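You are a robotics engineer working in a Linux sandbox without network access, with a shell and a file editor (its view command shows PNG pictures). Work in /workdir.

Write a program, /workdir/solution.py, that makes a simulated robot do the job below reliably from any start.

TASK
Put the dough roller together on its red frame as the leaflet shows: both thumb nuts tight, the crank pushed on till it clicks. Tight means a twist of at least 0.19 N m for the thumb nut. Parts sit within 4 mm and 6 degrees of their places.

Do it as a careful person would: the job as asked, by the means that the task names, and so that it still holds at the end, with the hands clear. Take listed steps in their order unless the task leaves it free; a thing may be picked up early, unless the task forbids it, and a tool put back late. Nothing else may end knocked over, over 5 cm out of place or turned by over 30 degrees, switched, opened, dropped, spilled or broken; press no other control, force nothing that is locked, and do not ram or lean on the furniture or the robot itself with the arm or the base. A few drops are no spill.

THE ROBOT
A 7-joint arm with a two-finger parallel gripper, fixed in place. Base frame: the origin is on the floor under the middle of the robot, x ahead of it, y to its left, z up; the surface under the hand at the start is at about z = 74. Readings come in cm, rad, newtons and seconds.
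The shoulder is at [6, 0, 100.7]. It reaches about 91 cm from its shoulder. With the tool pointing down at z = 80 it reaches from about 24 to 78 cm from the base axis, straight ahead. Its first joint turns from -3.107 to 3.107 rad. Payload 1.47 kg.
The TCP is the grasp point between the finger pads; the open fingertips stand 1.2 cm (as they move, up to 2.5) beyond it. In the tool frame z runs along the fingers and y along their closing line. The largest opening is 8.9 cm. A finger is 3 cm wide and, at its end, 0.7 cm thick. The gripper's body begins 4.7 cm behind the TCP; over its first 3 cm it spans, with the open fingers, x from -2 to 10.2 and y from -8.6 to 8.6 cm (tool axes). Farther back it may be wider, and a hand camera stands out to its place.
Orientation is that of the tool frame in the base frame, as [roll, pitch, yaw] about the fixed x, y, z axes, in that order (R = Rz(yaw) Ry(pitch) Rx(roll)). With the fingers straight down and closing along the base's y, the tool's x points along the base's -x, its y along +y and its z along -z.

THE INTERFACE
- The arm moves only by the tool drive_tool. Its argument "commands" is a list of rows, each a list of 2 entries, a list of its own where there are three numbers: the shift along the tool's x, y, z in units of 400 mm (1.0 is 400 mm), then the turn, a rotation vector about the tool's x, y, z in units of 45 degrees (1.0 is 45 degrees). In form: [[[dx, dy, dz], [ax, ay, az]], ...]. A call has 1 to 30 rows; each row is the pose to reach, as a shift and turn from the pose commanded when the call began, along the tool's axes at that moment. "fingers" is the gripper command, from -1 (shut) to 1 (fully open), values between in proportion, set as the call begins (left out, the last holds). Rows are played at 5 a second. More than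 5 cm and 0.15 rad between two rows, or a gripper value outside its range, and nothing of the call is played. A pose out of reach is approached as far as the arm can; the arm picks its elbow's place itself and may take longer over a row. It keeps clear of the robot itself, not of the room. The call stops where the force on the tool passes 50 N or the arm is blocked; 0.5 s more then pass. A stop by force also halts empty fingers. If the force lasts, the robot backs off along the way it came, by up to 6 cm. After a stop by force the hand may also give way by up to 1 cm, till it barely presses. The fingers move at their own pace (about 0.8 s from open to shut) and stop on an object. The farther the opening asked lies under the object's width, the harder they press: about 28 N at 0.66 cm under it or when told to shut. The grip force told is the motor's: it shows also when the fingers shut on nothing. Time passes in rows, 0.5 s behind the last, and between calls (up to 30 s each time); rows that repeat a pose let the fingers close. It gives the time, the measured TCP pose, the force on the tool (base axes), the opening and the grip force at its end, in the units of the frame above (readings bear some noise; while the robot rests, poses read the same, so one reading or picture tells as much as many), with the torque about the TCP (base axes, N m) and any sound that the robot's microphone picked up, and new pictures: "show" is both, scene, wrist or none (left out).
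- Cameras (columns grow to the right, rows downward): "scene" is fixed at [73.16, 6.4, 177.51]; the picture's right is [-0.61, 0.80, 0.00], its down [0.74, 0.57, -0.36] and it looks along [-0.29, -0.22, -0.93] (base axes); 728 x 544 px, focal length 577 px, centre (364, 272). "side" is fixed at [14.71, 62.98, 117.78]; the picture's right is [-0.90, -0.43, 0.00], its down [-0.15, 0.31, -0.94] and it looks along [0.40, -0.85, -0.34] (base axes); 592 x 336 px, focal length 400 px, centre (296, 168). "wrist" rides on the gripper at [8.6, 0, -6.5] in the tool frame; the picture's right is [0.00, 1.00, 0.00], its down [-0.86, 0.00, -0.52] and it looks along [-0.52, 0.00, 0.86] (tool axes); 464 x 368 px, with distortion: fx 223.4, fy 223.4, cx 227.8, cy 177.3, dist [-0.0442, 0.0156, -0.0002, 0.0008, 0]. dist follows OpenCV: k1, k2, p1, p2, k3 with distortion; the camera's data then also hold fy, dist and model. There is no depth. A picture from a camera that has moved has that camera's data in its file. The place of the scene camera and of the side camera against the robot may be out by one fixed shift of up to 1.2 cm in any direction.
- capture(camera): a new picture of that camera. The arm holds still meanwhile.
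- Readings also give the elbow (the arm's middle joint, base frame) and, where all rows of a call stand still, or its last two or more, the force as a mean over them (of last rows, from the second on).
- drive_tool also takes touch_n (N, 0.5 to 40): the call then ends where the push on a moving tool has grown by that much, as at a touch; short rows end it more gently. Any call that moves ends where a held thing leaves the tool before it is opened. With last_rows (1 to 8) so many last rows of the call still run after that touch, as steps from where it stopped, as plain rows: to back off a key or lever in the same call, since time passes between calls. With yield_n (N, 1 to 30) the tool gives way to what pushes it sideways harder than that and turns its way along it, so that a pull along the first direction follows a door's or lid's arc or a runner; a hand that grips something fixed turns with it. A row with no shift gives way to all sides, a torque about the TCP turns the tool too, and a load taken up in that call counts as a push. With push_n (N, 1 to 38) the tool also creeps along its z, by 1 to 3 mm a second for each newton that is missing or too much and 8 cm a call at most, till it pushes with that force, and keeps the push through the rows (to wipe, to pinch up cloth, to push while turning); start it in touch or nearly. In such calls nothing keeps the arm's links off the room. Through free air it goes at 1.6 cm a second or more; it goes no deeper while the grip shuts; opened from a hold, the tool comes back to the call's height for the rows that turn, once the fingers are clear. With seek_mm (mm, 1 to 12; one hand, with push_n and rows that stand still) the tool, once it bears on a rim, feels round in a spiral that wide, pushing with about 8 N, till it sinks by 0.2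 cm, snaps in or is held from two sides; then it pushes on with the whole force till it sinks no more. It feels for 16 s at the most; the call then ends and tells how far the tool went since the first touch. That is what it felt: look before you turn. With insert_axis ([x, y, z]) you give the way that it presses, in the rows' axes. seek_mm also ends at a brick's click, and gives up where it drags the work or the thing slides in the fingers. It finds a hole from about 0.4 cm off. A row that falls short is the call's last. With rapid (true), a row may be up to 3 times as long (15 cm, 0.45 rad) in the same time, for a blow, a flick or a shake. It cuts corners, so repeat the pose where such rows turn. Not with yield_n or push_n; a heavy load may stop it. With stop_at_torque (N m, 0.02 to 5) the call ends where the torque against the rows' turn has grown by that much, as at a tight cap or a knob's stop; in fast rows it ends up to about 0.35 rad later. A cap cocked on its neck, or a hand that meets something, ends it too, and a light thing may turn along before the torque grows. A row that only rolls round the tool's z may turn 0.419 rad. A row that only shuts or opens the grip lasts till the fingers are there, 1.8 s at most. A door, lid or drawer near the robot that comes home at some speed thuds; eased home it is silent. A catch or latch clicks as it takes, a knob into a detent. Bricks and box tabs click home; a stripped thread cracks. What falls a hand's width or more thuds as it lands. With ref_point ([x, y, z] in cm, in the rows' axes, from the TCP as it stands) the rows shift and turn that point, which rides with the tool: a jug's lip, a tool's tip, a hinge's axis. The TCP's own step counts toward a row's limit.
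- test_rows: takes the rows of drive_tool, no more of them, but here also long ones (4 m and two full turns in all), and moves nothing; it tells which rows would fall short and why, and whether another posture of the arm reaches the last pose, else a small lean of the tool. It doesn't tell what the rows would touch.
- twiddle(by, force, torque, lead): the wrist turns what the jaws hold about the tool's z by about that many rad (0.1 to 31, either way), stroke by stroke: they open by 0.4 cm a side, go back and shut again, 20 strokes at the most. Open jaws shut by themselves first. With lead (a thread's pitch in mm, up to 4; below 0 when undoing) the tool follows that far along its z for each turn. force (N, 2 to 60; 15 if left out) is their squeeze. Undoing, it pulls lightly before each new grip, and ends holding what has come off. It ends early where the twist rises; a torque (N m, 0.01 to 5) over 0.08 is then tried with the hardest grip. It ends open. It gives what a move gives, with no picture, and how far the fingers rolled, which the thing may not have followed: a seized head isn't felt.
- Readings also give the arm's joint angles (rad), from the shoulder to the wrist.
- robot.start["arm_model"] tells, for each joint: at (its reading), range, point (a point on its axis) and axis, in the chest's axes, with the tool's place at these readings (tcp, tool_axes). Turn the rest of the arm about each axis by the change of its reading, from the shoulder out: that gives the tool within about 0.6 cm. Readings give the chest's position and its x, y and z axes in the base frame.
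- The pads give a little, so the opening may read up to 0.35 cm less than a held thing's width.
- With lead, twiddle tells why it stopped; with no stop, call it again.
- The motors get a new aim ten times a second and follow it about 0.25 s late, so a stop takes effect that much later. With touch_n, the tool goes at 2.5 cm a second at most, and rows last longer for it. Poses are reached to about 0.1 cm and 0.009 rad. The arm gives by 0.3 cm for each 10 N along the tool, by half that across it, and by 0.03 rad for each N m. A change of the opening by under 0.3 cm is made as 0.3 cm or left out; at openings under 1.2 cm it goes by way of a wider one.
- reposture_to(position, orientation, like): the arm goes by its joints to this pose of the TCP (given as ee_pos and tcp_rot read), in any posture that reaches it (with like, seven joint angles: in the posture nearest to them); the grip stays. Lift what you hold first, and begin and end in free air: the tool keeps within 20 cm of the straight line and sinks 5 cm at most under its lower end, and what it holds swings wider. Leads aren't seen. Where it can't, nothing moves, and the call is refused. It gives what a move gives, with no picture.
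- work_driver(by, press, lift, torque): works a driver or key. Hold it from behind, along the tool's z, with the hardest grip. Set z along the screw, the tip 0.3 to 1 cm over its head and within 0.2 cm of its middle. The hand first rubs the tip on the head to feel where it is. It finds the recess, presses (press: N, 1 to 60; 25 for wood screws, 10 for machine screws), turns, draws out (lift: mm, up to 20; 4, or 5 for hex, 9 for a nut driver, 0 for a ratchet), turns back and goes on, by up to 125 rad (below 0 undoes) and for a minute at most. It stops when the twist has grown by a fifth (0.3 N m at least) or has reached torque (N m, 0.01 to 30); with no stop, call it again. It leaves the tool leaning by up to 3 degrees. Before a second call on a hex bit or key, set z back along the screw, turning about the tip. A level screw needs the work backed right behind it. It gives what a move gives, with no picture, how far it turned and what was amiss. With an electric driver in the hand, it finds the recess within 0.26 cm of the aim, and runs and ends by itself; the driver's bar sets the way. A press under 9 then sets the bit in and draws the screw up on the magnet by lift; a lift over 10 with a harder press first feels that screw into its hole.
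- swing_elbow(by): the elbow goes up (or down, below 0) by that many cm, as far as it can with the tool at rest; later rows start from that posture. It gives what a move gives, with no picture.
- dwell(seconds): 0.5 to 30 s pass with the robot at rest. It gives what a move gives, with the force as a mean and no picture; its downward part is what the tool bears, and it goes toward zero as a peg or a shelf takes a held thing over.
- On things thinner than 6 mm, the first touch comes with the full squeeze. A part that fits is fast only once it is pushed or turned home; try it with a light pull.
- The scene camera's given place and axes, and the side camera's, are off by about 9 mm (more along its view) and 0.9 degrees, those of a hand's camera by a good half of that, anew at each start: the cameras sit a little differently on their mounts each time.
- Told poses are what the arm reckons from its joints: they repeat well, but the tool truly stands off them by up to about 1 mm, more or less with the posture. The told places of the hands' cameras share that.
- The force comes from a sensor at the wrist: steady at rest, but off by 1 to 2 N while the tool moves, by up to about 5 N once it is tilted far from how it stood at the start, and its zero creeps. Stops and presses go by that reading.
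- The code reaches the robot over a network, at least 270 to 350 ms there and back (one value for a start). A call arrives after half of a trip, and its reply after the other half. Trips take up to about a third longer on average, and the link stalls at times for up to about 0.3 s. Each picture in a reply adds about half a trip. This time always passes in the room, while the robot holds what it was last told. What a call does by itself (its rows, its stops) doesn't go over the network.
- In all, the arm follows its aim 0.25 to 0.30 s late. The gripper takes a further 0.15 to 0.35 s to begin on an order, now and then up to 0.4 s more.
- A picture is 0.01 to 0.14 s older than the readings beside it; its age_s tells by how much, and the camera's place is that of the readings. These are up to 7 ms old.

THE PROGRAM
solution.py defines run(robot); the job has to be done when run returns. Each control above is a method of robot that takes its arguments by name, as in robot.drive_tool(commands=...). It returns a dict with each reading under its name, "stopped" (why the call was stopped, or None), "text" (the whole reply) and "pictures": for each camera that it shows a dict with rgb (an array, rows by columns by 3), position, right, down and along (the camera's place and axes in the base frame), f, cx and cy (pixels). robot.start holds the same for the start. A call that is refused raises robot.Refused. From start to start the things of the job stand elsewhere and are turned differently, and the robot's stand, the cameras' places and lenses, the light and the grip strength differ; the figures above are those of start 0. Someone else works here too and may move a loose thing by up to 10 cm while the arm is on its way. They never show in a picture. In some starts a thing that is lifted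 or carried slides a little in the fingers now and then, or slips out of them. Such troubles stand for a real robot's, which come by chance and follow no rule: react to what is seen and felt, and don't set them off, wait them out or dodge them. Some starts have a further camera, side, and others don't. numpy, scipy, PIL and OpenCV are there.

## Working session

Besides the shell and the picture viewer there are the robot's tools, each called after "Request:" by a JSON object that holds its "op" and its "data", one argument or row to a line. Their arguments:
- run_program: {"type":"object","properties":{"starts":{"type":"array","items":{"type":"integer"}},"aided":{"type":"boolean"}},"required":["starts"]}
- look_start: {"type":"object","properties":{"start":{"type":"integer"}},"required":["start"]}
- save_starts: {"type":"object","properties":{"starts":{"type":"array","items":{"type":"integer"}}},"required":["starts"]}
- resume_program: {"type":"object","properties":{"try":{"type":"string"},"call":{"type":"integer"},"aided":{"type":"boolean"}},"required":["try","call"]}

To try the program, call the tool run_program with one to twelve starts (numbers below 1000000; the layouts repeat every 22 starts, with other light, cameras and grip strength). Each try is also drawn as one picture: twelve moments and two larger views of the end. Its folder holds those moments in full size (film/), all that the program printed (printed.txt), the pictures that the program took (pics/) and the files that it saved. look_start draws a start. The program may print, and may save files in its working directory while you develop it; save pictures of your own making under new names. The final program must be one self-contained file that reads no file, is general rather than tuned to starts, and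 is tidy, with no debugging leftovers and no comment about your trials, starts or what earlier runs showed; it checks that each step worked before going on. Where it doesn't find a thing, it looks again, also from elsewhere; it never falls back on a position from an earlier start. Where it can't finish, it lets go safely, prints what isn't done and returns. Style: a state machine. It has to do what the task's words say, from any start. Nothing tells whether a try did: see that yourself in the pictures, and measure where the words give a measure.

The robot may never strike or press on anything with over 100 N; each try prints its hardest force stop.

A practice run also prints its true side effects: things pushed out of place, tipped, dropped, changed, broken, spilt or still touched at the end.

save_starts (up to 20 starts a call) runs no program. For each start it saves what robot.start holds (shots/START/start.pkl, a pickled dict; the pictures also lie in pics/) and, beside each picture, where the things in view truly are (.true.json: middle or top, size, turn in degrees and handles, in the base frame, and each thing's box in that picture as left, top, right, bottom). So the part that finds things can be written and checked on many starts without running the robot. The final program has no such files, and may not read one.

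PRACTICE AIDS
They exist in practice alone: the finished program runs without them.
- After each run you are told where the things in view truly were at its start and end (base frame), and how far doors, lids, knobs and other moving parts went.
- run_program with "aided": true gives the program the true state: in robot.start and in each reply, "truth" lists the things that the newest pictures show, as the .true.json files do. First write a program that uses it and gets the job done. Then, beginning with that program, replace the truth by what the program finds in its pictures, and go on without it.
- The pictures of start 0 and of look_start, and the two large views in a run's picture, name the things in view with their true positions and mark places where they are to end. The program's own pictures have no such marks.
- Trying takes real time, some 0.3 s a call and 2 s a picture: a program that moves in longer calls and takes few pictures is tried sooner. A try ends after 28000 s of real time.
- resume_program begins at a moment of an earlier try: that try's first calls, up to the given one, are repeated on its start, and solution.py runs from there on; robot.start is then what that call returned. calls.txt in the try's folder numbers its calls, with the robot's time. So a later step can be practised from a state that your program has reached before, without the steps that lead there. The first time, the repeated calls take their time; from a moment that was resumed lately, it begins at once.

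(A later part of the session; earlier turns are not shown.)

```bash
cd /workdir; cat src/e_world.py src/f_survey.py
```

```text
# ---------------------------------------------------------------- what is where

class Part:
    def __init__(self, kind):
        self.kind, self.pose, self.fitted = kind, None, False
        self.last_seen, self.tumbled, self.bound_for = None, False, np.zeros(3)

    @property
    def loose(self):
        return self.pose is not None and not self.fitted

    @property
    def body(self):
        return self.kind.shape, self.pose


class Bench:
    """Knows where the things are, and moves the arm among them."""

    def __init__(self, robot):
        self.arm = Arm(robot)
        self.frame = self.leaflet = self.rest = None
        kinds = [LONG_ROLLER, SHORT_ROLLER, PLATE, BOARD, BOARD, CRANK] + 2 * [BRASS, SPACER, TOP_BLOCK, NUT]
        self.parts = [Part(kind) for kind in kinds]
        self.held = self.in_hand = self.lay = self.fumbled = None
        self.shunned = []

    def fixtures(self):
        known = [(FRAME.shape, self.frame), (LEAFLET, self.leaflet)] + [p.body for p in self.parts if p.fitted]
        return [body for body in known if body[1] is not None]

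    def bodies(self, *but):
        loose = [p.body for p in self.parts if p.loose and p is not self.held]
        rest = [] if self.rest is None else [(ROLLER_REST, self.rest)]
        skipped = [p.pose for p in but]
        return [body for body in self.fixtures() + loose + rest if not any(body[1] is T for T in skipped)]

    def clearance(self, T, opening, bodies, within=2.0, load=None):
        """The least distance of the hand, the forearm and a load (shape, pose in the hand) to the bodies."""
        movers = [(hand_shape(opening), T)] + ([(load[0], T @ load[1])] if load else [])
        spine = self.arm.spine(T)
        least = min(within, spine[:, 2].min() - 6.5 - TABLE)
        for shape, U in bodies + [(fence, self.frame) for fence in FENCES if self.leaflet is not None]:
            least = min(least, shape.distance(apply(inverse(U), spine)).min() - 6.5)
            for mover, V in movers:
                least = gap(mover, V, shape, U, max(least, 0.01)) if least > 0 else least
        return least

    def headroom(self, T, opening, load):
        """The height over the table of the lowest point of the hand and its load."""
        movers = [(hand_shape(opening), T)] + ([(load[0], T @ load[1])] if load else [])
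        return min(shape.lowest(U) for shape, U in movers) - TABLE

    def detour(self, start, goal):
        """The places to pass so that a load is not carried over the frame or close by it without need."""
        a, b, hub = (complex(*apply(inverse(self.frame), p)[:2]) for p in (start[:3, 3], goal[:3, 3], self.arm.shoulder))
        corners = [complex(x, y) for x in (-19, 13) for y in (-18, 18)]
        porches = [complex(x, b.imag) for x in (-19, 13)] + [complex(b.real, y) for y in (-18, 18)]
        ways = [list(way) for count in range(3) for way in itertools.permutations(corners, count)]

        def cost(way):
            arcs = [hub + np.geomspace(p - hub, q - hub, 20) for p, q in zip([a] + way, way + [b])]
            near = [ramp(np.hypot(np.maximum(abs(arc.real) - 7, 0), np.maximum(abs(arc.imag) - 8, 0)), 11, 0) for arc in arcs]
            return sum(1 + abs(arc[-1] - arc[0]) * (1 + 8 * (share ** 2).mean()) for arc, share in zip(arcs, near))

        way = min(ways + [way + [porch] for way in ways for porch in porches], key=cost)
        return [self.frame @ flat(place.real, place.imag, 0, 0) for place in way]

    def outlines(self, goal):
        """The corners, in polar form, of ever higher paths to the goal."""
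        a, b = self.arm.posture(), self.arm.polar(goal)
        places = self.detour(self.arm.aim, goal) if self.held else []
        if not places:
            yield [a, b]
        for z in TABLE + np.arange(8, 34, 3):
            passes = [np.r_[self.arm.polar(T)[:2], z, (a + (b - a) * (k + 1) / len(places))[3:]] for k, T in enumerate(places)]
            top = max(z, b[2])
            if z > min(a[2], b[2]):
                yield [a, np.r_[a[:2], max(z, a[2]), a[3:]], *passes, *(np.r_[q[:2], top, q[3:]] for q in passes[-1:] + [b]), b]

    def route(self, goal, opening):
        """A free path to the goal: straight if that is clear, else over an arch that is high enough."""
        arm, bodies = self.arm, self.bodies()
        load = (self.held.kind.shape, self.in_hand) if self.held else None
        ends = [(T, self.clearance(T, opening, bodies, load=load)) for T in (arm.aim, goal)]
        floor = min([2.0] + [self.headroom(T, opening, load) - 0.3 for T, _ in ends])
        for widest, knots in itertools.product((1.8, 0.7), self.outlines(goal)):
            path = []
            for q, r in zip(knots, knots[1:]):
                A, B = arm.unpolar(q), arm.unpolar(r)
                turn = abs(r[0] + r[3] - q[0] - q[3]) + 1.2 * norm((r - q)[4:]) + 0.5 * abs(r[0] - q[0]) * norm(q[4:])
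                count = int(np.ceil(max(apart(A, B) / 3.8, turn / 0.135) - 1e-6))
                path += [arm.unpolar(q + (r - q) * (k + 1) / count) for k in range(count)]
            slack = min(1.0, arm.slack(goal), arm.slack(arm.aim))
            path = [arm.pulled_in(T, slack) for T in path[:-1]] + [goal]
            halves = [between(A, B, 0.5) for A, B in zip([arm.aim] + path, path)]
            for T in path[:-1] + halves:
                margin = min([widest] + [0.6 * room + 0.2 * apart(T, end) for end, room in ends])
                if self.headroom(T, opening, load) < floor or self.clearance(T, opening, bodies, load=load) < margin - 0.05:
                    break
            else:
                return [T for A, B in zip([arm.aim] + path, path) for T in self.split(A, B)]
        raise Setback("no free way")

    @staticmethod
    def split(A, B):
        count = int(max(apart(A, B) / 4.9, norm(turn_of(inverse(A) @ B)) / 0.148)) + 1
        return [between(A, B, (k + 1) / count) for k in range(count)]

    def untangle(self, bearing, twist):
        """Brings the arm into its plain posture, high above the table."""
        arm, q = self.arm, self.arm.posture()
        if q[2] < TABLE + 29:
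            arm.follow(arm.line(arm.pulled_in(at_height(arm.aim, TABLE + 30)), 4.0))
        arm.straighten(arm.unpolar(np.array([bearing, 46, TABLE + 32, twist, 0, 0])))

    def travel(self, goal, opening=None, show=None):
        arm = self.arm
        for _ in range(2):
            path = self.route(goal, arm.opening if opening is None else max(opening, arm.opening))
            if arm.follow(path + [goal] * bool(show), opening, show):
                return
            if arm.reply["stopped"]:
                break
            self.untangle(arm.polar(self.frame)[0], arm.polar(goal)[3])
        raise Setback("the arm was held up on its way")

    def viewpoint(self, target, distance, yaw, lean=(0, 0)):
        """The tool pose from which the hand's camera looks at a point."""
        T = tool_pose((0, 0, 0), yaw, lean)
        return shifted(T, target - apply(T, CAMERA_PLACE + distance * CAMERA_LOOK))

    def look(self, goal, opening=None):
        self.travel(self.arm.pulled_in(goal), opening, "wrist")
        return self.arm.picture()

    def rise(self):
        """Takes the hand straight up, till it is clear of what stands round it."""
        arm = self.arm
        near_frame = self.frame is not None and apart(at_height(arm.at, TABLE), self.frame) < 16
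        height = TABLE + (22 if near_frame else 10)
        if arm.at[2, 3] < height:
            arm.follow(arm.line(arm.pulled_in(at_height(arm.aim, height), 0.6)))

    def withdraw(self):
        bearing, _, _, twist, _, _ = self.arm.posture()
        self.travel(self.arm.unpolar(np.array([bearing, 40, TABLE + 32, twist, 0, 0])))
# ---------------------------------------------------------------- finding things

def remounted(picture, T, x):
    """Where a thing at T would seem to be if the camera sat otherwise on its mount by x."""
    return picture.pose @ inverse(pose(x[:3], x[3:6])) @ inverse(picture.pose) @ T


def spot_frame(pictures):
    """The rough place of the frame, as the largest red patch on the table; None if there is none."""
    overhead = Overhead(pictures, [], (50, 0), (45, 70), 0.5)
    red = cv2.blur(overhead.layer(TABLE + 2, "red")[1].astype(np.float32), (29, 29))
    return overhead.grid[np.unravel_index(red.argmax(), red.shape)] if red.max() > 0.45 else None


def measure_frame(bench, near, views):
    """Finds the frame's pose and the true mount of the hand's camera together, from views all round."""
    guesses = [T for p in views for T in Overhead([p], [], near, (18, 18), 0.3).candidates(FRAME, FRAME.lyings[0], 1)]
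    if len(guesses) < 3:
        return False
    yaw = np.angle(np.exp(4j * np.array([yaw_of(T) for T in guesses])).sum()) / 4
    middle = np.median([T[:2, 3] for T in guesses], axis=0)
    T = max((flat(*middle, yaw + k * np.pi / 2) for k in range(4)),
            key=lambda T: sum(p.tint_at("white", apply(T, LABEL), [(FRAME.shape, raised(T, -0.1))]) or 0 for p in views))
    sightings = [(p, FRAME.shape, lambda x, p=p: remounted(p, slid(T, x[6:]), x), []) for p in views]
    x = fit(sightings, (0.5, 0.5, 0.5, 0.01, 0.01, 0.01, 1, 1, 0.1), (14, 12, 10, 8, 6, 5, 4, 3, 2, 1.5, 1.5))
    if min(p.support(FRAME.shape, place(x), [])[0] for p, _, place, _ in sightings) < 0.3:
        return False
    bench.arm.mounts["wrist"] = bench.arm.mounts["wrist"] @ pose(x[:3], x[3:6])
    bench.frame = slid(T, x[6:])
    return True


def find_leaflet(bench, pictures):
    """The pose of the leaflet, which stands behind the frame."""
    slope = pose(turn=(0, -LEAFLET_SLOPE, 0))
    guesses = np.array([bench.frame @ flat(x, y, yaw * DEG, 0) @ slope
                        for x in np.arange(14, 36, 1.0) for y in np.arange(-18, 18, 1.5) for yaw in range(-12, 13, 2)])
    rim, inward = LEAFLET.points[::3], np.cross(Z, LEAFLET.tangents[::3]) * -0.9
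    score = np.zeros(len(guesses))
    for picture in pictures:
        level, seen = picture.plain.mean(axis=2), picture.uncovered([(FRAME.shape, bench.frame)])
        inner, outer = (picture.project(points @ guesses[:, :3, :3].transpose(0, 2, 1) + guesses[:, None, :3, 3])
                        for points in (rim + inward, rim - inward))
        step = np.clip(sample(level, inner) - sample(level, outer), -0.2, 0.2)
        score += (step * sample(seen, inner) * sample(seen, outer)).mean(axis=1)
    T = guesses[score.argmax()]
    return slid(T, fit([(p, LEAFLET, lambda x: slid(T, x), bench.fixtures()) for p in pictures], (1, 1, 0.05), (5, 3, 2)))


def grounds(bench, part):
    """The middles of the raised flat tops on which a dropped part may come to lie."""
    slabs = [p for p in bench.parts if p.kind in (BOARD, PLATE, CRANK) and p is not part and p.pose is not None]
    tops = [p.kind.shape.middle(p.pose) + 0.5 * Z for p in slabs if abs(p.pose[2, 2]) > 0.99]
    return tops + [T[:3, 3] + Z * height for T, height in ((bench.frame, BASE_TOP), (bench.rest, 0.8)) if T is not None]


def sighting(bench, part, T, pictures, reaches=(3, 2, 1.5, 1.5)):
    """A guess at a loose part's pose, refined, and how sure it is."""
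    bodies = bench.bodies(part)
    T = settle_on_table(part.kind, T, pictures, bodies, reaches)
    return T, rate(part.kind, T, pictures, bodies)


def propped(bench, part, T, pictures):
    """A guess at a loose part's pose, refined on the chance that it leans on something, and how sure it is."""
    kind, bodies = part.kind, bench.bodies(part)
    pivot = pose(apply(T, kind.patch).mean(axis=0))

    def place(x):
        return pivot @ pose(x[:3], x[3:]) @ inverse(pivot) @ T

    U = place(fit([(p, kind.shape, place, bodies) for p in pictures], (1, 1, 1, 0.3, 0.3, 0.3), (12, 10, 8, 6, 5, 4, 3, 2, 2)))
    return U, rate(kind, U, pictures, bodies) - 0.12


def can_rest(bench, part, T):
    """Whether the part, at this pose, would be borne by something and sunk in nothing."""
    shape = part.kind.shape
    cores = apply(T, (shape.lo + shape.hi) / 2)
    borne = shape.lowest(T) < TABLE + (1.0 if part.kind in (LONG_ROLLER, SHORT_ROLLER) else 0.35)
    for other, U in bench.bodies(part):
        room = min(gap(shape, T, other, U, 0.5), other.distance(apply(inverse(U), cores)).min())
        if room < -0.35 and other is not ROLLER_REST:
            return False
        borne |= room < 0.35
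    return borne and shape.lowest(T) > TABLE - 0.3


def turned_over(kind, T, attitudes, scatter, pictures, bodies):
    """The likeliest poses of a part that is about where T has it, and on the same ground, but in another attitude."""
    near, wobble = np.linspace(-scatter, scatter, 13), span(-5, 5, 5) * DEG
    moves = changes_over((near, near, (0,), (0,), (0,), wobble))[1]
    pivot, found = pose(apply(T, kind.anchor)), []
    for attitude in attitudes:
        period, tried = kind.period if abs(attitude[2, 2]) > 0.999 else 2 * np.pi, []
        for yaw in np.arange(0, period + 0.01, 15 * DEG):
            U = pivot @ flat(0, 0, yaw, 0) @ attitude @ pose(-kind.anchor)
            U = raised(U, kind.shape.lowest(T) - kind.shape.lowest(U))
            guesses = pivot @ moves @ inverse(pivot) @ U
            score = sum(picture.supports(kind.shape, U, guesses, bodies) for picture in pictures)
            tried.append((score.max(), guesses[score.argmax()]))
        found += sorted(tried, key=lambda f: -f[0])[:3]
    return [U for _, U in sorted(found, key=lambda f: -f[0])[:9]]


def ranked(bench, part, sightings, others=()):
    """Sightings of a dropped part, the surest first; a pose in which it could not rest counts for less."""
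    judged = [(T, sure * (0.7 if sure > 0.2 and not can_rest(bench, part, T) else 1)) for T, sure in sightings]
    return sorted([*others, *judged], key=lambda f: -f[1])


def find_part(bench, part, pictures, middle, half):
    """Looks on a stretch of the table for a part that lies as it was laid out."""
    part.pose = None
    guesses = Overhead(pictures, bench.bodies(), middle, half, 0.2).candidates(part.kind, part.kind.lyings[0], 2)
    T, sure = max((sighting(bench, part, T, pictures) for T in guesses), key=lambda f: f[1], default=(None, 0))
    if sure < 0.75 or max(half) < 40: print(f"  find {part.kind.name[:9]} {sure:.2f}", T is not None and T[:3, 3].round(1))  # DEV
    if sure > 0.55:
        part.pose = part.last_seen = T


def leads(bench, part, pictures, middle, half):
    """Sightings of a dropped part round a place, lying in any way and on any thing."""
    kind, bodies, cell = part.kind, bench.bodies(), 0.2 if half > 8 else 0.1
    overheads = [Overhead(pictures, bodies, middle, (half, half), cell)]
    for top in grounds(bench, part):
        low, high = np.maximum(top[:2] - 12, middle - half), np.minimum(top[:2] + 12, middle + half)
        if (high - low > 6).all():
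            overheads.append(Overhead(pictures, bodies, (low + high) / 2, (high - low) / 2, cell, top[2]))
    guesses = [T for overhead in overheads for lying in kind.lyings
               for T in overhead.candidates(kind, lying, 3 if half > 15 and overhead.ground == TABLE else 2)]
    found = ranked(bench, part, (sighting(bench, part, T, pictures) for T in guesses))
    if kind in (LONG_ROLLER, SHORT_ROLLER, CRANK):
        spot, strength = overheads[0].blob(kind.tint)
        T = flat(*spot, 0) @ kind.lyings[-1].pose
        found.append((shifted(T, (T[:3, 3] - apply(T, kind.anchor)) * (1, 1, 0)), 0.5 * strength))
    return sorted(found, key=lambda f: -f[1])


def make_out(bench, part, pictures, middle):
    """Tells from close pictures how a dropped part lies: flat in some way, a little tilted, or leaning steeply."""
    kind, part.pose = part.kind, None
    bodies = bench.bodies()
    pictures = [picture.without(bodies) for picture in pictures]
    found = leads(bench, part, pictures, middle, 5 + 0.5 * kind.size)
    if not found:
        return
    seed = found[0][0]
    guesses = turned_over(kind, seed, [pose(turn=turn_of(lying.pose)) for lying in kind.lyings], 1.2, pictures, bodies)
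    found = ranked(bench, part, (sighting(bench, part, T, pictures) for T in guesses), found)
    if found[0][1] < 0.8:
        found = ranked(bench, part, (propped(bench, part, T, pictures) for T, _ in found[:6]), found)
    if found[0][1] < 0.8 and kind.slants:
        guesses = turned_over(kind, seed, kind.slants, 2.4, pictures, bodies)
        found = ranked(bench, part, (propped(bench, part, T, pictures) for T in guesses), found)
    print(f"  make {kind.name[:9]}", brief(kind, found, 0.5), [round(float(max([s for T, s in found if kind.lying_of(T) is lying] + [0])), 2) for lying in kind.lyings])  # DEV
    if found[0][1] > (0.68 if kind is SPACER else 0.55):
        part.pose = part.last_seen = found[0][0]


def brief(kind, found, far):  # DEV
    some = []  # DEV
    for f in found:  # DEV
        some += [f] * all(apart(f[0], g[0]) > far for g in some)  # DEV
    return " ".join(f"{kind.shape.middle(T).round(1)}L{kind.lyings.index(kind.lying_of(T))}{'t' * int(kind.is_tilted(T))}={sure:.2f}" for T, sure in some[:3])  # DEV


def refresh(bench, picture):
    """Brings what is known of the loose parts in view up to date; returns those that are not where they were."""
    gone = []
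    for part in bench.parts:
        if not part.loose or part is bench.held or part.tumbled:
            continue
        was, sharpness = part.pose, picture.sharpness(part.pose[:3, 3])
        if was[2, 3] > TABLE + part.kind.lying_of(was).pose[2, 3] + 2 or part.kind.is_tilted(was):
            continue
        if sharpness < 6.5 or picture.support(*part.body, bench.bodies(part))[1] < 0.75:
            continue
        T, sure = sighting(bench, part, was, [picture])
        if sure < 0.9 or sharpness > 11:
            stance = flat(*was[:2, 3], 0)
            near = span(-0.6, 0.6, 1.5 / sharpness)
            turns = span(-0.12, 0.12, 0.04) if part.kind.period else (0,)
            T, sure = track(part.kind, was, stance, (near, near, (0,), (0,), (0,), turns),
                            (1, 1, 1e-6, 1e-6, 1e-6, 0.3 if part.kind.period else 1e-6), [picture], bench.bodies(part))
        print(f"  see {part.kind.name[:9]} moved {apart(T, was):.2f} sure {sure:.2f}") if sure < 0.7 or apart(T, was) > 0.3 else 0  # DEV
        if sure > 0.55:
            part.pose = part.last_seen = T
        elif sharpness > 8:
            gone.append(part)
    return gone


def keep_track(bench, picture):
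    """Follows the loose parts in view; those that have gone are sought nearby."""
    for part in refresh(bench, picture):
        if part.kind.lying_of(part.pose) is part.kind.lyings[0]:
            find_part(bench, part, [picture], part.pose[:2, 3], (14, 14))
        else:
            part.tumbled = True


def overview(bench, target, distance, twist=np.pi):
    """A picture of a place on the table from above it, taken as near to this twist and distance as can be."""
    arm = bench.arm
    bearing = arm.polar(flat(*target[:2], 0))[0]
    outward = np.array([np.cos(bearing), np.sin(bearing)])
    for extra, turn, lean in itertools.product((0, 5, 10, 16), (0, 0.5, 1), span(0, 40, 8) * DEG):
        T = bench.viewpoint(target, distance + extra, bearing + twist + turn * (np.pi - twist), lean * outward)
        if arm.reaches(T) and bench.clearance(T, FULL_OPENING, bench.bodies()) > 1.5:
            return bench.look(T, FULL_OPENING)
    return bench.look(arm.unpolar(np.array([bearing, 60, TABLE + 32, np.pi, 0.3, 0])), FULL_OPENING)


def examine(bench, part):
    """Looks closely at a part from two sides, to tell in which way it lies."""
    target = part.kind.shape.middle(part.pose)
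    twists = (125 * DEG, 235 * DEG)[::1 if bench.arm.posture()[3] < np.pi else -1]
    views = [overview(bench, target, 15 + 0.6 * part.kind.size, twist) for twist in twists]
    part.pose = None
    for view in views:
        refresh(bench, view)
    make_out(bench, part, views, target[:2])
    DEBUG.extend((p, [part.body] * (part.pose is not None)) for p in views)  # DEV
    part.tumbled = part.pose is None


def follow_leads(bench, part, views, place, least, ruled_out):
    """Takes a close look at the likeliest places that these views show for a dropped part."""
    bodies, looks = bench.bodies(), 0
    found = leads(bench, part, [view.without(bodies) for view in views], place[:2], 24)
    print(f"  leads {part.kind.name[:9]}", brief(part.kind, found, 3))  # DEV
    for T, sure in found:
        spot = apply(T, part.kind.anchor)[:2]
        if sure > least and looks < 2 and all(norm(spot - other) > 3 for other in ruled_out):
            part.pose, looks = T, looks + 1
            examine(bench, part)
            if part.pose is not None:
                return
            ruled_out.append(spot)


def seek(bench, part, attempt):
    """Looks for a missing part, first where it was last, then all over the table."""
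    places = [apply(bench.frame, (x, y, 0)) for x, y in ((-16, -38), (12, -40), (13, -8), (-16, -8), (-14, 24), (12, 24))]
    if part.last_seen is not None:
        places.sort(key=lambda place: norm(place - part.last_seen[:3, 3]))
        places.insert(0, at_height(part.last_seen, TABLE)[:3, 3])
    ruled_out = []
    for place in places:
        views = []
        for twists, least in (((180,), 0.3), ((105, 255), 0.18))[:2 if part.tumbled or part.last_seen is not None else 1]:
            views += [overview(bench, place, 30 - attempt / 2, (twist + wrap(10 * attempt, 120)) * DEG) for twist in twists]
            refresh(bench, views[-1])
            for other in bench.parts:
                if other.pose is None and not other.tumbled:
                    find_part(bench, other, views, place[:2], (24, 24))
            if part.tumbled:
                follow_leads(bench, part, views, place, least if place is places[0] or attempt > 3 else 0.45, ruled_out)
            if part.pose is not None:
                return
    part.tumbled = True
    raise Deadlock("the %s is not to be seen" % part.kind.name)


def survey(bench, attempt):
    """Finds the frame, the leaflet and the loose parts."""
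    arm = bench.arm
    near = spot_frame([arm.picture("scene"), arm.picture("wrist")])
    for bearing in (0, -0.7, 0.7):
        if near is None:
            picture = bench.look(arm.unpolar(np.array([bearing, 48, TABLE + 36, np.pi, 0, 0])), FULL_OPENING)
            near = spot_frame([picture, arm.picture("scene")])
    if near is None:
        raise Setback("the frame is not to be seen")
    bench.frame = flat(*near, 0)
    bearing = arm.polar(bench.frame)[0]
    twists = np.array([25, 115, 205, 295] if arm.posture()[3] < np.pi else [335, 245, 155, 65]) * DEG
    if abs(arm.reply["joint angles"][2]) > 0.5:
        bench.untangle(bearing, twists[0])
    views = [bench.look(bench.viewpoint(np.r_[near, TABLE + 7], 29 + attempt, bearing + twist), FULL_OPENING) for twist in twists]
    if not measure_frame(bench, near, views):
        raise Setback("the frame could not be measured")
    bench.leaflet = find_leaflet(bench, views)
    views += [overview(bench, apply(bench.frame, (x, y, 0)), 34) for x, y in ((4, -33), (0, 24))]
    reach = abs(bench.frame[:2, :2]) @ (32, 46)
    for part in bench.parts:
        find_part(bench, part, views, apply(bench.frame, (0, -7, 0))[:2], reach)
    rollers = [part.pose for part in bench.parts if part.kind in (LONG_ROLLER, SHORT_ROLLER) and part.loose]
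    if len(rollers) == 2:
        bench.rest = at_height(between(*rollers, 0.5), TABLE)
```

```bash
cd /workdir; cat src/g_grasp.py
```

```text
# ---------------------------------------------------------------- taking and putting down

DRAGGING = 8.0


class Pinch:
    """A way to take a lying part: where the fingertips end, the tool's yaw and the width between the pads."""

    def __init__(self, tip, yaw, width):
        self.tip, self.yaw, self.width = np.array(tip, float), yaw, width

    def tool(self, lean=0.0, askew=0.0, ahead=None):
        """The tool's pose, leaned about the closing line, with the middle of the fingertips `ahead` of the tip."""
        if ahead is None:
            ahead = 1.5 * (np.cos(lean) - max(0.2, 1 - abs(lean) / (31 * DEG)))
        upright = tool_pose((0, 0, 0), self.yaw + askew)
        T = upright @ pose(turn=(0, lean, 0))
        middle = self.tip + np.sign(lean) * ahead * upright[:3, 0] + 1.5 * abs(np.sin(lean)) * Z
        return shifted(T, middle - apply(T, tip_length(self.width) * Z))


def both_ways(tip, yaw, width):
    return [Pinch(tip, yaw, width), Pinch(np.multiply(tip, (-1, -1, 1)), yaw + np.pi, width)]


def all_round(tip, width):
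    return [Pinch(tip, yaw * DEG, width) for yaw in range(0, 360, 15)]


def fitting_options(part, lying):
    """The pinches, with the tool's poses, from which a part can go straight to its seat."""
    kind, height, side = part.kind, lying.pose[2, 3], lying.pose[0, 0]
    if kind is BOARD:
        face = lying.pose[1, 2]
        across, height = (-1.3, 9.35) if part.bound_for[0] > 0 else (0.9, 8.95)
        pinch = Pinch((face * across, 0, height), np.arctan2(0, face), 1.0)
        return [(pinch, pinch.tool(15 * DEG, ahead=0), None, 0.0)]
    if kind in (LONG_ROLLER, SHORT_ROLLER):
        pinches = [Pinch((0, 1.0, height - 0.8), -np.pi / 2, 3.2)]
    else:
        pinches = {BRASS: both_ways((0, 0, 0.6), 0, 1.9), SPACER: both_ways((0, 0, 2.15), 0, 1.9),
                   TOP_BLOCK: both_ways((0, 0, 1.2), 0, 1.9), PLATE: both_ways((0, 0, 0.2), np.pi / 2, 5.4),
                   NUT: all_round((0, 0, 0.4), 2.6), CRANK: [Pinch((side * CRANK_ARM, -1.9, 0.25), np.pi / 2, 1.7)]}[kind]
    return [(pinch, pinch.tool(), None, 0.0) for pinch in pinches]


def extent(kind, lying):
    return abs(lying.pose[:3, :3]) @ (kind.shape.hi.max(axis=0) - kind.shape.lo.min(axis=0))


def fetching_pinches(kind, lying):
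    """The pinches by which a part can be moved on the table."""
    (width, length, _), height, side = extent(kind, lying), lying.pose[2, 3], lying.pose[0, 0]
    if kind in (LONG_ROLLER, SHORT_ROLLER):
        return [Pinch((0, y, height - 0.8), v * np.pi / 2, 3.2) for v in (-1, 1) for y in (0.7, -1.5, 3)]
    if lying.edgewise:
        return both_ways((0, 0, lying.level - 1.6), np.pi / 2 * lying.flips, 1.0)
    if kind in (BOARD, PLATE):
        return [p for z in (0.15, 0.4) for y in (0, -2, 2, -4, 4) for p in both_ways((0, y, z), np.pi / 2, width)]
    if kind is CRANK:
        return [Pinch((side * CRANK_ARM, -1.9, 0.2), v * np.pi / 2, 1.7) for v in (-1, 1)] \
            + [Pinch((side * 0.2, HUB_LENGTH / 2, 0.2), yaw, HUB_LENGTH) for yaw in (0, np.pi)]
    if kind is NUT and lying.flips != 1:
        return all_round((0, 0, 0.2), 2.6) + all_round((0, 0, 0.85), 2.6)
    return [p for z in (0.25, 0.9) for s in (0, -0.8, 0.8)
            for p in both_ways((s, 0, z), 0, length) + both_ways((0, s / 2, z), np.pi / 2, width)]


class Grasp:
    """The tool's pose on a part, the opening to come with, and the part's attitude for putting it down again."""

    def __init__(self, width, tool, opening, attitude=None, askew=0.0):
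        self.width, self.tool, self.opening, self.attitude, self.askew = width, tool, opening, attitude, askew


def approach_room(bench, part, T, opening, way=Z):
    """The hand's least distance to other things as it comes to T from this side."""
    if hand_shape(opening).lowest(T) < TABLE - 0.05:
        return 0.0
    bodies, room = bench.bodies(part), 1.0
    for back in (0, 2.5, 5, 8):
        room = bench.clearance(shifted(T, back * way), opening, bodies, room) if room > 0 else room
    return room


def first_free(bench, part, where, options, slack):
    """The first of the options (pinch, tool, attitude, askew) that is in reach and has room, as a Grasp."""
    lying = part.kind.lying_of(where).pose
    stance = where @ inverse(lying)
    options = [option for option in options if bench.arm.reaches(stance @ option[1], slack)
               and not any(abs(stance @ option[1] - T).max() < 0.5 for T in bench.shunned)][:400]
    for spare, room in ((1.5, 0.7), (1.0, 0.35), (0.7, 0.15)):
        for pinch, tool, attitude, askew in options:
            opening = min(pinch.width + spare + 3.2 * abs(np.sin(askew)), FULL_OPENING)
            if approach_room(bench, part, stance @ tool, opening) >= room:
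                return Grasp(pinch.width, inverse(lying) @ tool, opening, attitude, askew)
    return None


def righting_options(kind, lying):
    """Leaning pinches from which a tipped part can be turned a quarter toward upright and set down."""
    for pinch in fetching_pinches(kind, lying):
        for lean, roll in ((52 * DEG, -1), (-28 * DEG, 1)):
            axis = pinch.tool()[:3, 1]
            rolled = kind.lying_of(pose(turn=axis * roll * np.pi / 2) @ lying.pose)
            depth = abs(pinch.tool()[:3, 0]) @ extent(kind, lying) / 2 if kind is not NUT or lying.flips == 1 else 1.3
            if rolled.flips < lying.flips and norm(pinch.tip) < 0.3:
                tool = pinch.tool(lean, ahead=depth + 0.2 - 1.5 * np.cos(lean))
                yield pinch, tool, pose(turn=axis * roll * 80 * DEG) @ lying.pose, 0.0


def standing_options(lying):
    """Leaning pinches near the end of a board, from which it can be stood on its other end."""
    height, width = (2.8, 1.0) if lying.edgewise else (0.12, 5.0)
    for lean, end in itertools.product((34, 26, 42, -24, -14, -4), (1, -1)):
        pinch = Pinch((0, end * 4.0, height), end * np.sign(lean) * np.pi / 2, width)
        yield pinch, pinch.tool(lean * DEG), pose(turn=(end * np.pi / 2, 0, 0)) @ lying.pose, 0.0


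def useful_grasp(bench, part, where):
    """A grasp that brings the job on: one to fit the part with, or to turn it toward the way it has to lie for that."""
    kind, arm = part.kind, bench.arm
    lying = kind.lying_of(where)
    stance = where @ inverse(lying.pose)
    if lying.flips:
        options = standing_options(lying) if kind is BOARD else righting_options(kind, lying)
        options = [o for o in options if arm.bend(stance @ o[1]) > 8 * DEG and arm.polar(stance @ o[1])[4] > -30 * DEG]
    else:
        options = sorted(fitting_options(part, lying), key=lambda o: abs(arm.polar(stance @ o[1])[3] - np.pi))
    return first_free(bench, part, where, options, 1.2)


def fetching_grasp(bench, part):
    """Any grasp that takes the part where it lies, as upright and as square as may be; or None."""
    lying = part.kind.lying_of(part.pose)
    stance, options = part.pose @ inverse(lying.pose), []
    askews = (0,) if part.kind is NUT else (0, -10, 10, -20, 20)
    for pinch, askew, lean in itertools.product(fetching_pinches(part.kind, lying), askews, range(-48, 49, 4)):
        tool = pinch.tool(lean * DEG, askew * DEG)
        if bench.arm.slack(stance @ tool) > 0.8:
            _, _, _, twist, _, sideways = bench.arm.polar(stance @ tool)
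            cost = abs(lean) + 1.2 * abs(askew) + 20 * abs(sideways) + 5 * abs(twist - np.pi)
            options.append((cost + 6 * norm(pinch.tip) + 2 * pinch.width, (pinch, tool, lying.pose, askew * DEG)))
    return first_free(bench, part, part.pose, [option for _, option in sorted(options, key=lambda o: o[0])], 0.8)


def pick(bench, part, grasp):
    """Goes down on the part from above it, shuts the fingers and lifts it a little."""
    arm, T, lying = bench.arm, part.pose @ grasp.tool, part.kind.lying_of(part.pose)
    if lying.edgewise:
        bench.travel(raised(T, 4), grasp.opening)
    else:
        arm.follow(arm.line(raised(T, 3.2)), grasp.opening)
    if not arm.follow(arm.line(T, 0.5), touch_n=4):
        bench.shunned.append(T)
        raise Setback("the fingers met something on their way down")
    arm.drive([T] * 5, 0, show="none" if lying.edgewise else "wrist")
    if not -0.5 < arm.opening - grasp.width < 0.3 + 4.2 * abs(grasp.askew):
        arm.grip(grasp.opening)
        part.tumbled = bench.fumbled is part
        bench.fumbled = part
        raise Setback("the fingers did not get hold of the " + part.kind.name)
    stance = flat(*apply(T, tip_length(grasp.width) * Z)[:2], yaw_of(T))
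    part.pose = squared = stance @ pose(turn=(0, 0, grasp.askew)) @ inverse(stance) @ part.pose
    if not lying.edgewise:
        near, yaw = span(-0.4, 0.4, 0.1), 0.05 if part.kind.period else 1e-6
        turns = np.linspace(0, -grasp.askew, 9 if grasp.askew else 1)
        part.pose, sure = track(part.kind, squared, stance, (near, near, (0,), (0,), (0,), turns),
                                (0.3, 0.3, 1e-6, 1e-6, 1e-6, yaw), [arm.picture()], bench.bodies(part))
        print(f"  took {(inverse(stance) @ part.pose)[:2, 3].round(2) - (inverse(stance) @ squared)[:2, 3].round(2)} sure {sure:.2f} w {arm.opening}")  # DEV
        DEBUG.append((arm.picture(), [part.body]))  # DEV
    bench.held, bench.in_hand, bench.lay, arm.holding = part, inverse(arm.at) @ part.pose, lying, grasp.width
    arm.follow(arm.line(arm.pulled_in(raised(T, 4), 0.6)))
    if (abs(inverse(bench.frame) @ T)[:2, 3] < 8).all():
        bench.rise()


def slides(bench, part):
    """The shifts by which a part could slide over its ground, those toward room and easy reach first."""
    bodies, found = bench.bodies(part), []

    def room(shift, within):
        return min(gap(part.kind.shape, shifted(part.pose, shift), *body, within) for body in bodies)

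    tight = min(room(0.1 * Z, 1), 0) - 0.25
    for heading in span(0, 345, 15) * DEG:
        shifts = np.outer(span(1, DRAGGING, 1), apply(flat(0, 0, heading, 0), X))
        for shift in list(itertools.takewhile(lambda shift: room(shift + 0.1 * Z, 1) > tight, shifts))[2:][-1:]:
            radius = bench.arm.polar(shifted(part.pose, shift))[1]
            found.append((max(abs(radius - 54), 10) - room(shift, 5) - room(shift + 3 * Z, 8) - 0.5 * norm(shift), shift))
    return [shift for _, shift in sorted(found, key=lambda f: f[0])]


def presses(bench, part):
    """The tool's poses in which the shut fingertips bear on a part's top, the upright and central ones first."""
    shape, hand = part.kind.shape, hand_shape(0)
    inner = np.array(list(itertools.product(*np.linspace(shape.lo.min(axis=0), shape.hi.max(axis=0), 17).T)))
    inner = apply(part.pose, inner[shape.distance(inner) < -0.1])
    spots, middle, top = [], inner.mean(axis=0), inner[:, 2].max()
    for spot in sorted(inner[inner[:, 2] > top - 0.3], key=lambda p: -norm((p - middle)[:2])) + [np.r_[middle[:2], top]]:
        if all(norm((spot - other)[:2]) > 0.4 * np.ptp(inner[:, :2], axis=0).mean() for other in spots):
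            spots.append(spot + 0.15 * (Z + (middle - spot) * (1, 1, 0)))
    found = []
    headings = [bench.arm.polar(part.pose)[0], *(yaw_of(bench.frame) + span(0, 315, 45) * DEG)]
    for lean, heading, twist in itertools.product((0, 12, 24, 36, 48), headings, span(0, 270, 90) * DEG):
        T = tool_pose((0, 0, 0), heading + twist, lean * DEG * np.array([np.cos(heading), np.sin(heading)]))
        tips = apply(T, hand.points)
        foot = tips[tips[:, 2] < tips[:, 2].min() + 0.03].mean(axis=0)
        for spot in spots if lean or not twist else ():
            found.append((lean + 4 * norm((spot - middle)[:2]), shifted(T, spot - foot)))
            if abs(T[2, 0]) < 0.01:
                found.append((found[-1][0] + 10, shifted(found[-1][1], np.sign((spot - middle) @ T[:3, 0]) * T[:3, 0])))
    return [T for _, T in sorted(found, key=lambda f: f[0])]


def plan_drag(bench, part):
    """The tool's poses at both ends of a stroke that drags a part to a better place, and the way out from them."""
    arm, others, starts = bench.arm, bench.bodies(part), []

    def free(T):
        return arm.reaches(T, 0.6) and arm.bend(T) > -10 * DEG and bench.clearance(T, 0, others, 0.3) > 0.15

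    for T in filter(free, presses(bench, part)):
        starts += [(T, way) for way in (Z, -T[:3, 2]) if approach_room(bench, part, T, 0, way) > 0.15][:1]
        if len(starts) > 30:
            break
    for share, shift, (T, way) in itertools.product((1, 0.5), slides(bench, part), starts):
        end = shifted(T, share * shift)
        if all(map(free, arm.line(end, 1.0, T)[::-1])) and approach_room(bench, part, end, 0, way) > 0.15:
            return T, end, way
    raise Deadlock("there is no way to take the " + part.kind.name)


def drag(bench, part):
    """Bears lightly on a part that cannot be taken where it lies, and draws it along."""
    arm, (start, end, way) = bench.arm, plan_drag(bench, part)
    print("  drag", (inverse(bench.frame) @ start)[:3, 3].round(1), (inverse(bench.frame) @ end)[:3, 3].round(1), (arm.polar(start) * [1 / DEG, 1, 1, 1 / DEG, 1 / DEG, 1 / DEG]).round(), way.round(1), "#", arm.robot.calls())  # DEV
    bench.travel(shifted(start, 8 * way), 0)
    if arm.follow(arm.line(raised(shifted(start, way), 0.3), 0.5), touch_n=4):
        arm.follow(arm.line(raised(start, 0.5), 0.3) + arm.line(raised(start, -0.8), 0.2, raised(start, 0.5)), touch_n=3)
        depth = start[2, 3] - arm.aim[2, 3] + 0.2
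        DEBUG.append((arm.picture(), [part.body]))  # DEV
        arm.follow(arm.line(raised(end, -depth), 0.5, raised(start, -depth)), touch_n=10)
        print("  dragged", (arm.at - end)[:3, 3].round(2), arm.force, arm.reply["stopped"])  # DEV
    arm.follow(arm.line(arm.pulled_in(raised(shifted(arm.aim, 7 * way), 1), 0.6)))
    part.pose = part.last_seen = shifted(part.pose, 0.6 * (end - start)[:3, 3])
    part.tumbled = True


def measure_hold(bench, picture):
    """Sees how the held part sits in the fingers, which may have let it slide or swing."""
    kind, was = bench.held.kind, picture.tool @ bench.in_hand
    pads = picture.tool @ pose((0, 0, tip_length(bench.arm.holding) - 0.6))
    spans = [span(-0.5, 0.5, 0.1), span(-0.4, 0.4, 0.1), span(-0.2, 0.8, 0.1), (0,), span(-0.12, 0.12, 0.04), (0,)]
    spread = [0.2, 0.2, 0.1, 0.01, 0.05, 0.01]
    if bench.lay.edgewise:
        spans[::2], spread[::2] = [(0,)] * 3, [1e-6] * 3
    T, sure = track(kind, was, pads, spans, spread, [picture], bench.fixtures())
    bench.in_hand = inverse(picture.tool) @ T
    D = inverse(pads) @ T @ inverse(was) @ pads  # DEV
    print(f"  hold {D[:3, 3].round(2)} {(turn_of(D) / DEG).round(1)} sure {sure:.2f} w {bench.arm.opening}")  # DEV
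    DEBUG.append((picture, [(kind.shape, T)]))  # DEV


def let_go(bench, spare, *way):
    """Opens the fingers a little and takes the hand away, by these shifts from where it is."""
    arm, part, width = bench.arm, bench.held, max(bench.arm.holding, bench.arm.opening)
    part.pose = part.last_seen = arm.at @ bench.in_hand
    bench.held = arm.holding = None
    arm.grip(width + spare, 5)
    path = [arm.aim]
    for shift in way:
        path += arm.line(arm.pulled_in(shifted(arm.aim, shift), 0.6), 2.0 if shift[2] > 1 else 0.5, path[-1])
    arm.follow(path[1:])


def note_loss(bench):
    """Marks the part that has left the fingers as lying anyhow near here, and opens the fingers again."""
    arm, part, width = bench.arm, bench.held, bench.arm.holding
    part.pose, part.last_seen, part.tumbled = None, arm.at @ bench.in_hand, True
    print("  lost at", (inverse(bench.frame) @ part.last_seen)[:3, 3].round(1), "#", arm.robot.calls())  # DEV
    bench.held = arm.holding = None
    arm.grip(width + 0.6)


def set_on_table(bench, T):
    """The held part's pose T at the height where the part, or else the hand, comes down on the table."""
    hand = hand_shape(bench.arm.holding).lowest(T @ inverse(bench.in_hand))
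    return raised(T, TABLE - min(bench.held.kind.shape.lowest(T), hand - 0.1))


def free_spot(bench, attitude, taken):
    """A pose on the table, in this attitude, at which the held part can be put down and be taken again."""
    arm, part = bench.arm, bench.held
    lying = part.kind.lying_of(attitude)
    flipping = part.kind.is_tilted(attitude)
    level = set_on_table(bench, raised(attitude, TABLE))
    tool = level @ inverse(bench.in_hand)
    lean = np.arccos(np.clip(-tool[2, 2], -1, 1))
    pointing, facing = np.arctan2(tool[1, 2], tool[0, 2]), yaw_of(tool)
    if flipping or lying is not bench.lay:
        turns = [turn * DEG - pointing for turn in (-90, 90)]
    elif lean > 0.3:
        turns = [turn * DEG - pointing for turn in (0, -25, 25, -55, 55, -90, 90)]
    else:
        turns = [turn * DEG - facing for turn in (0, -45, 45, -90, 90)]
    spots, bodies, awkward = [], bench.bodies(part), flipping or lying.flips or part.kind is BOARD
    for x, y in itertools.product(span(-22, 18, 2.5), span(-46, 34, 2.5)):
        place = apply(bench.frame, (x, y, 0))
        bearing, radius = arm.polar(pose(place))[:2]
        best = 54 if awkward else 68 if lean > 0.3 else np.clip(radius, 45, 66)
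        vacant = all(norm((place - T[:3, 3])[:2]) > 9 for T in taken)
        for rank, turn in enumerate(turns if vacant and 42 < radius < 69 else ()):
            cost = norm(place - part.pose[:3, 3]) + 2 * abs(radius - best) + 2.5 * rank
            spots.append((cost, flat(*place[:2], bearing + turn, 0) @ level))
    for room in (5, 3) if awkward else (2.5, 1.2):
        for _, spot in sorted(spots, key=lambda s: s[0]):
            T = spot @ inverse(bench.in_hand)
            if arm.reaches(T) and all(gap(part.kind.shape, spot, *body, room) >= room for body in bodies) \
                    and approach_room(bench, part, T, arm.holding + 1.2) > 0.8 \
                    and (flipping or useful_grasp(bench, part, spot)):
                return spot
    raise Setback("there is no free place on the table")


def put_down(bench, attitude):
    """Sets the held part on a free place of the table, and on another one if something turns out to lie there."""
    arm, part, taken = bench.arm, bench.held, []
    while True:
        spot = free_spot(bench, attitude, taken)
        measure_hold(bench, bench.look(raised(spot, 3) @ inverse(bench.in_hand)))
        T = set_on_table(bench, spot) @ inverse(bench.in_hand)
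        near = raised(T, 0.7)
        arm.follow(arm.line(near, 0.5) + arm.line(raised(T, -0.3), 0.25, near), touch_n=3)
        print(f"  put {arm.at[2, 3] - T[2, 3]:.2f}")  # DEV
        if arm.at[2, 3] < T[2, 3] + 0.8 or len(taken) == 2:
            break
        taken.append(spot)
        arm.follow(arm.line(arm.pulled_in(raised(arm.aim, 3), 0.6)))
    let_go(bench, 1.2, 5 * Z)
    part.pose = at_height(spot, TABLE + part.kind.lying_of(spot).pose[2, 3])
    part.tumbled = part.kind.is_tilted(attitude)
```

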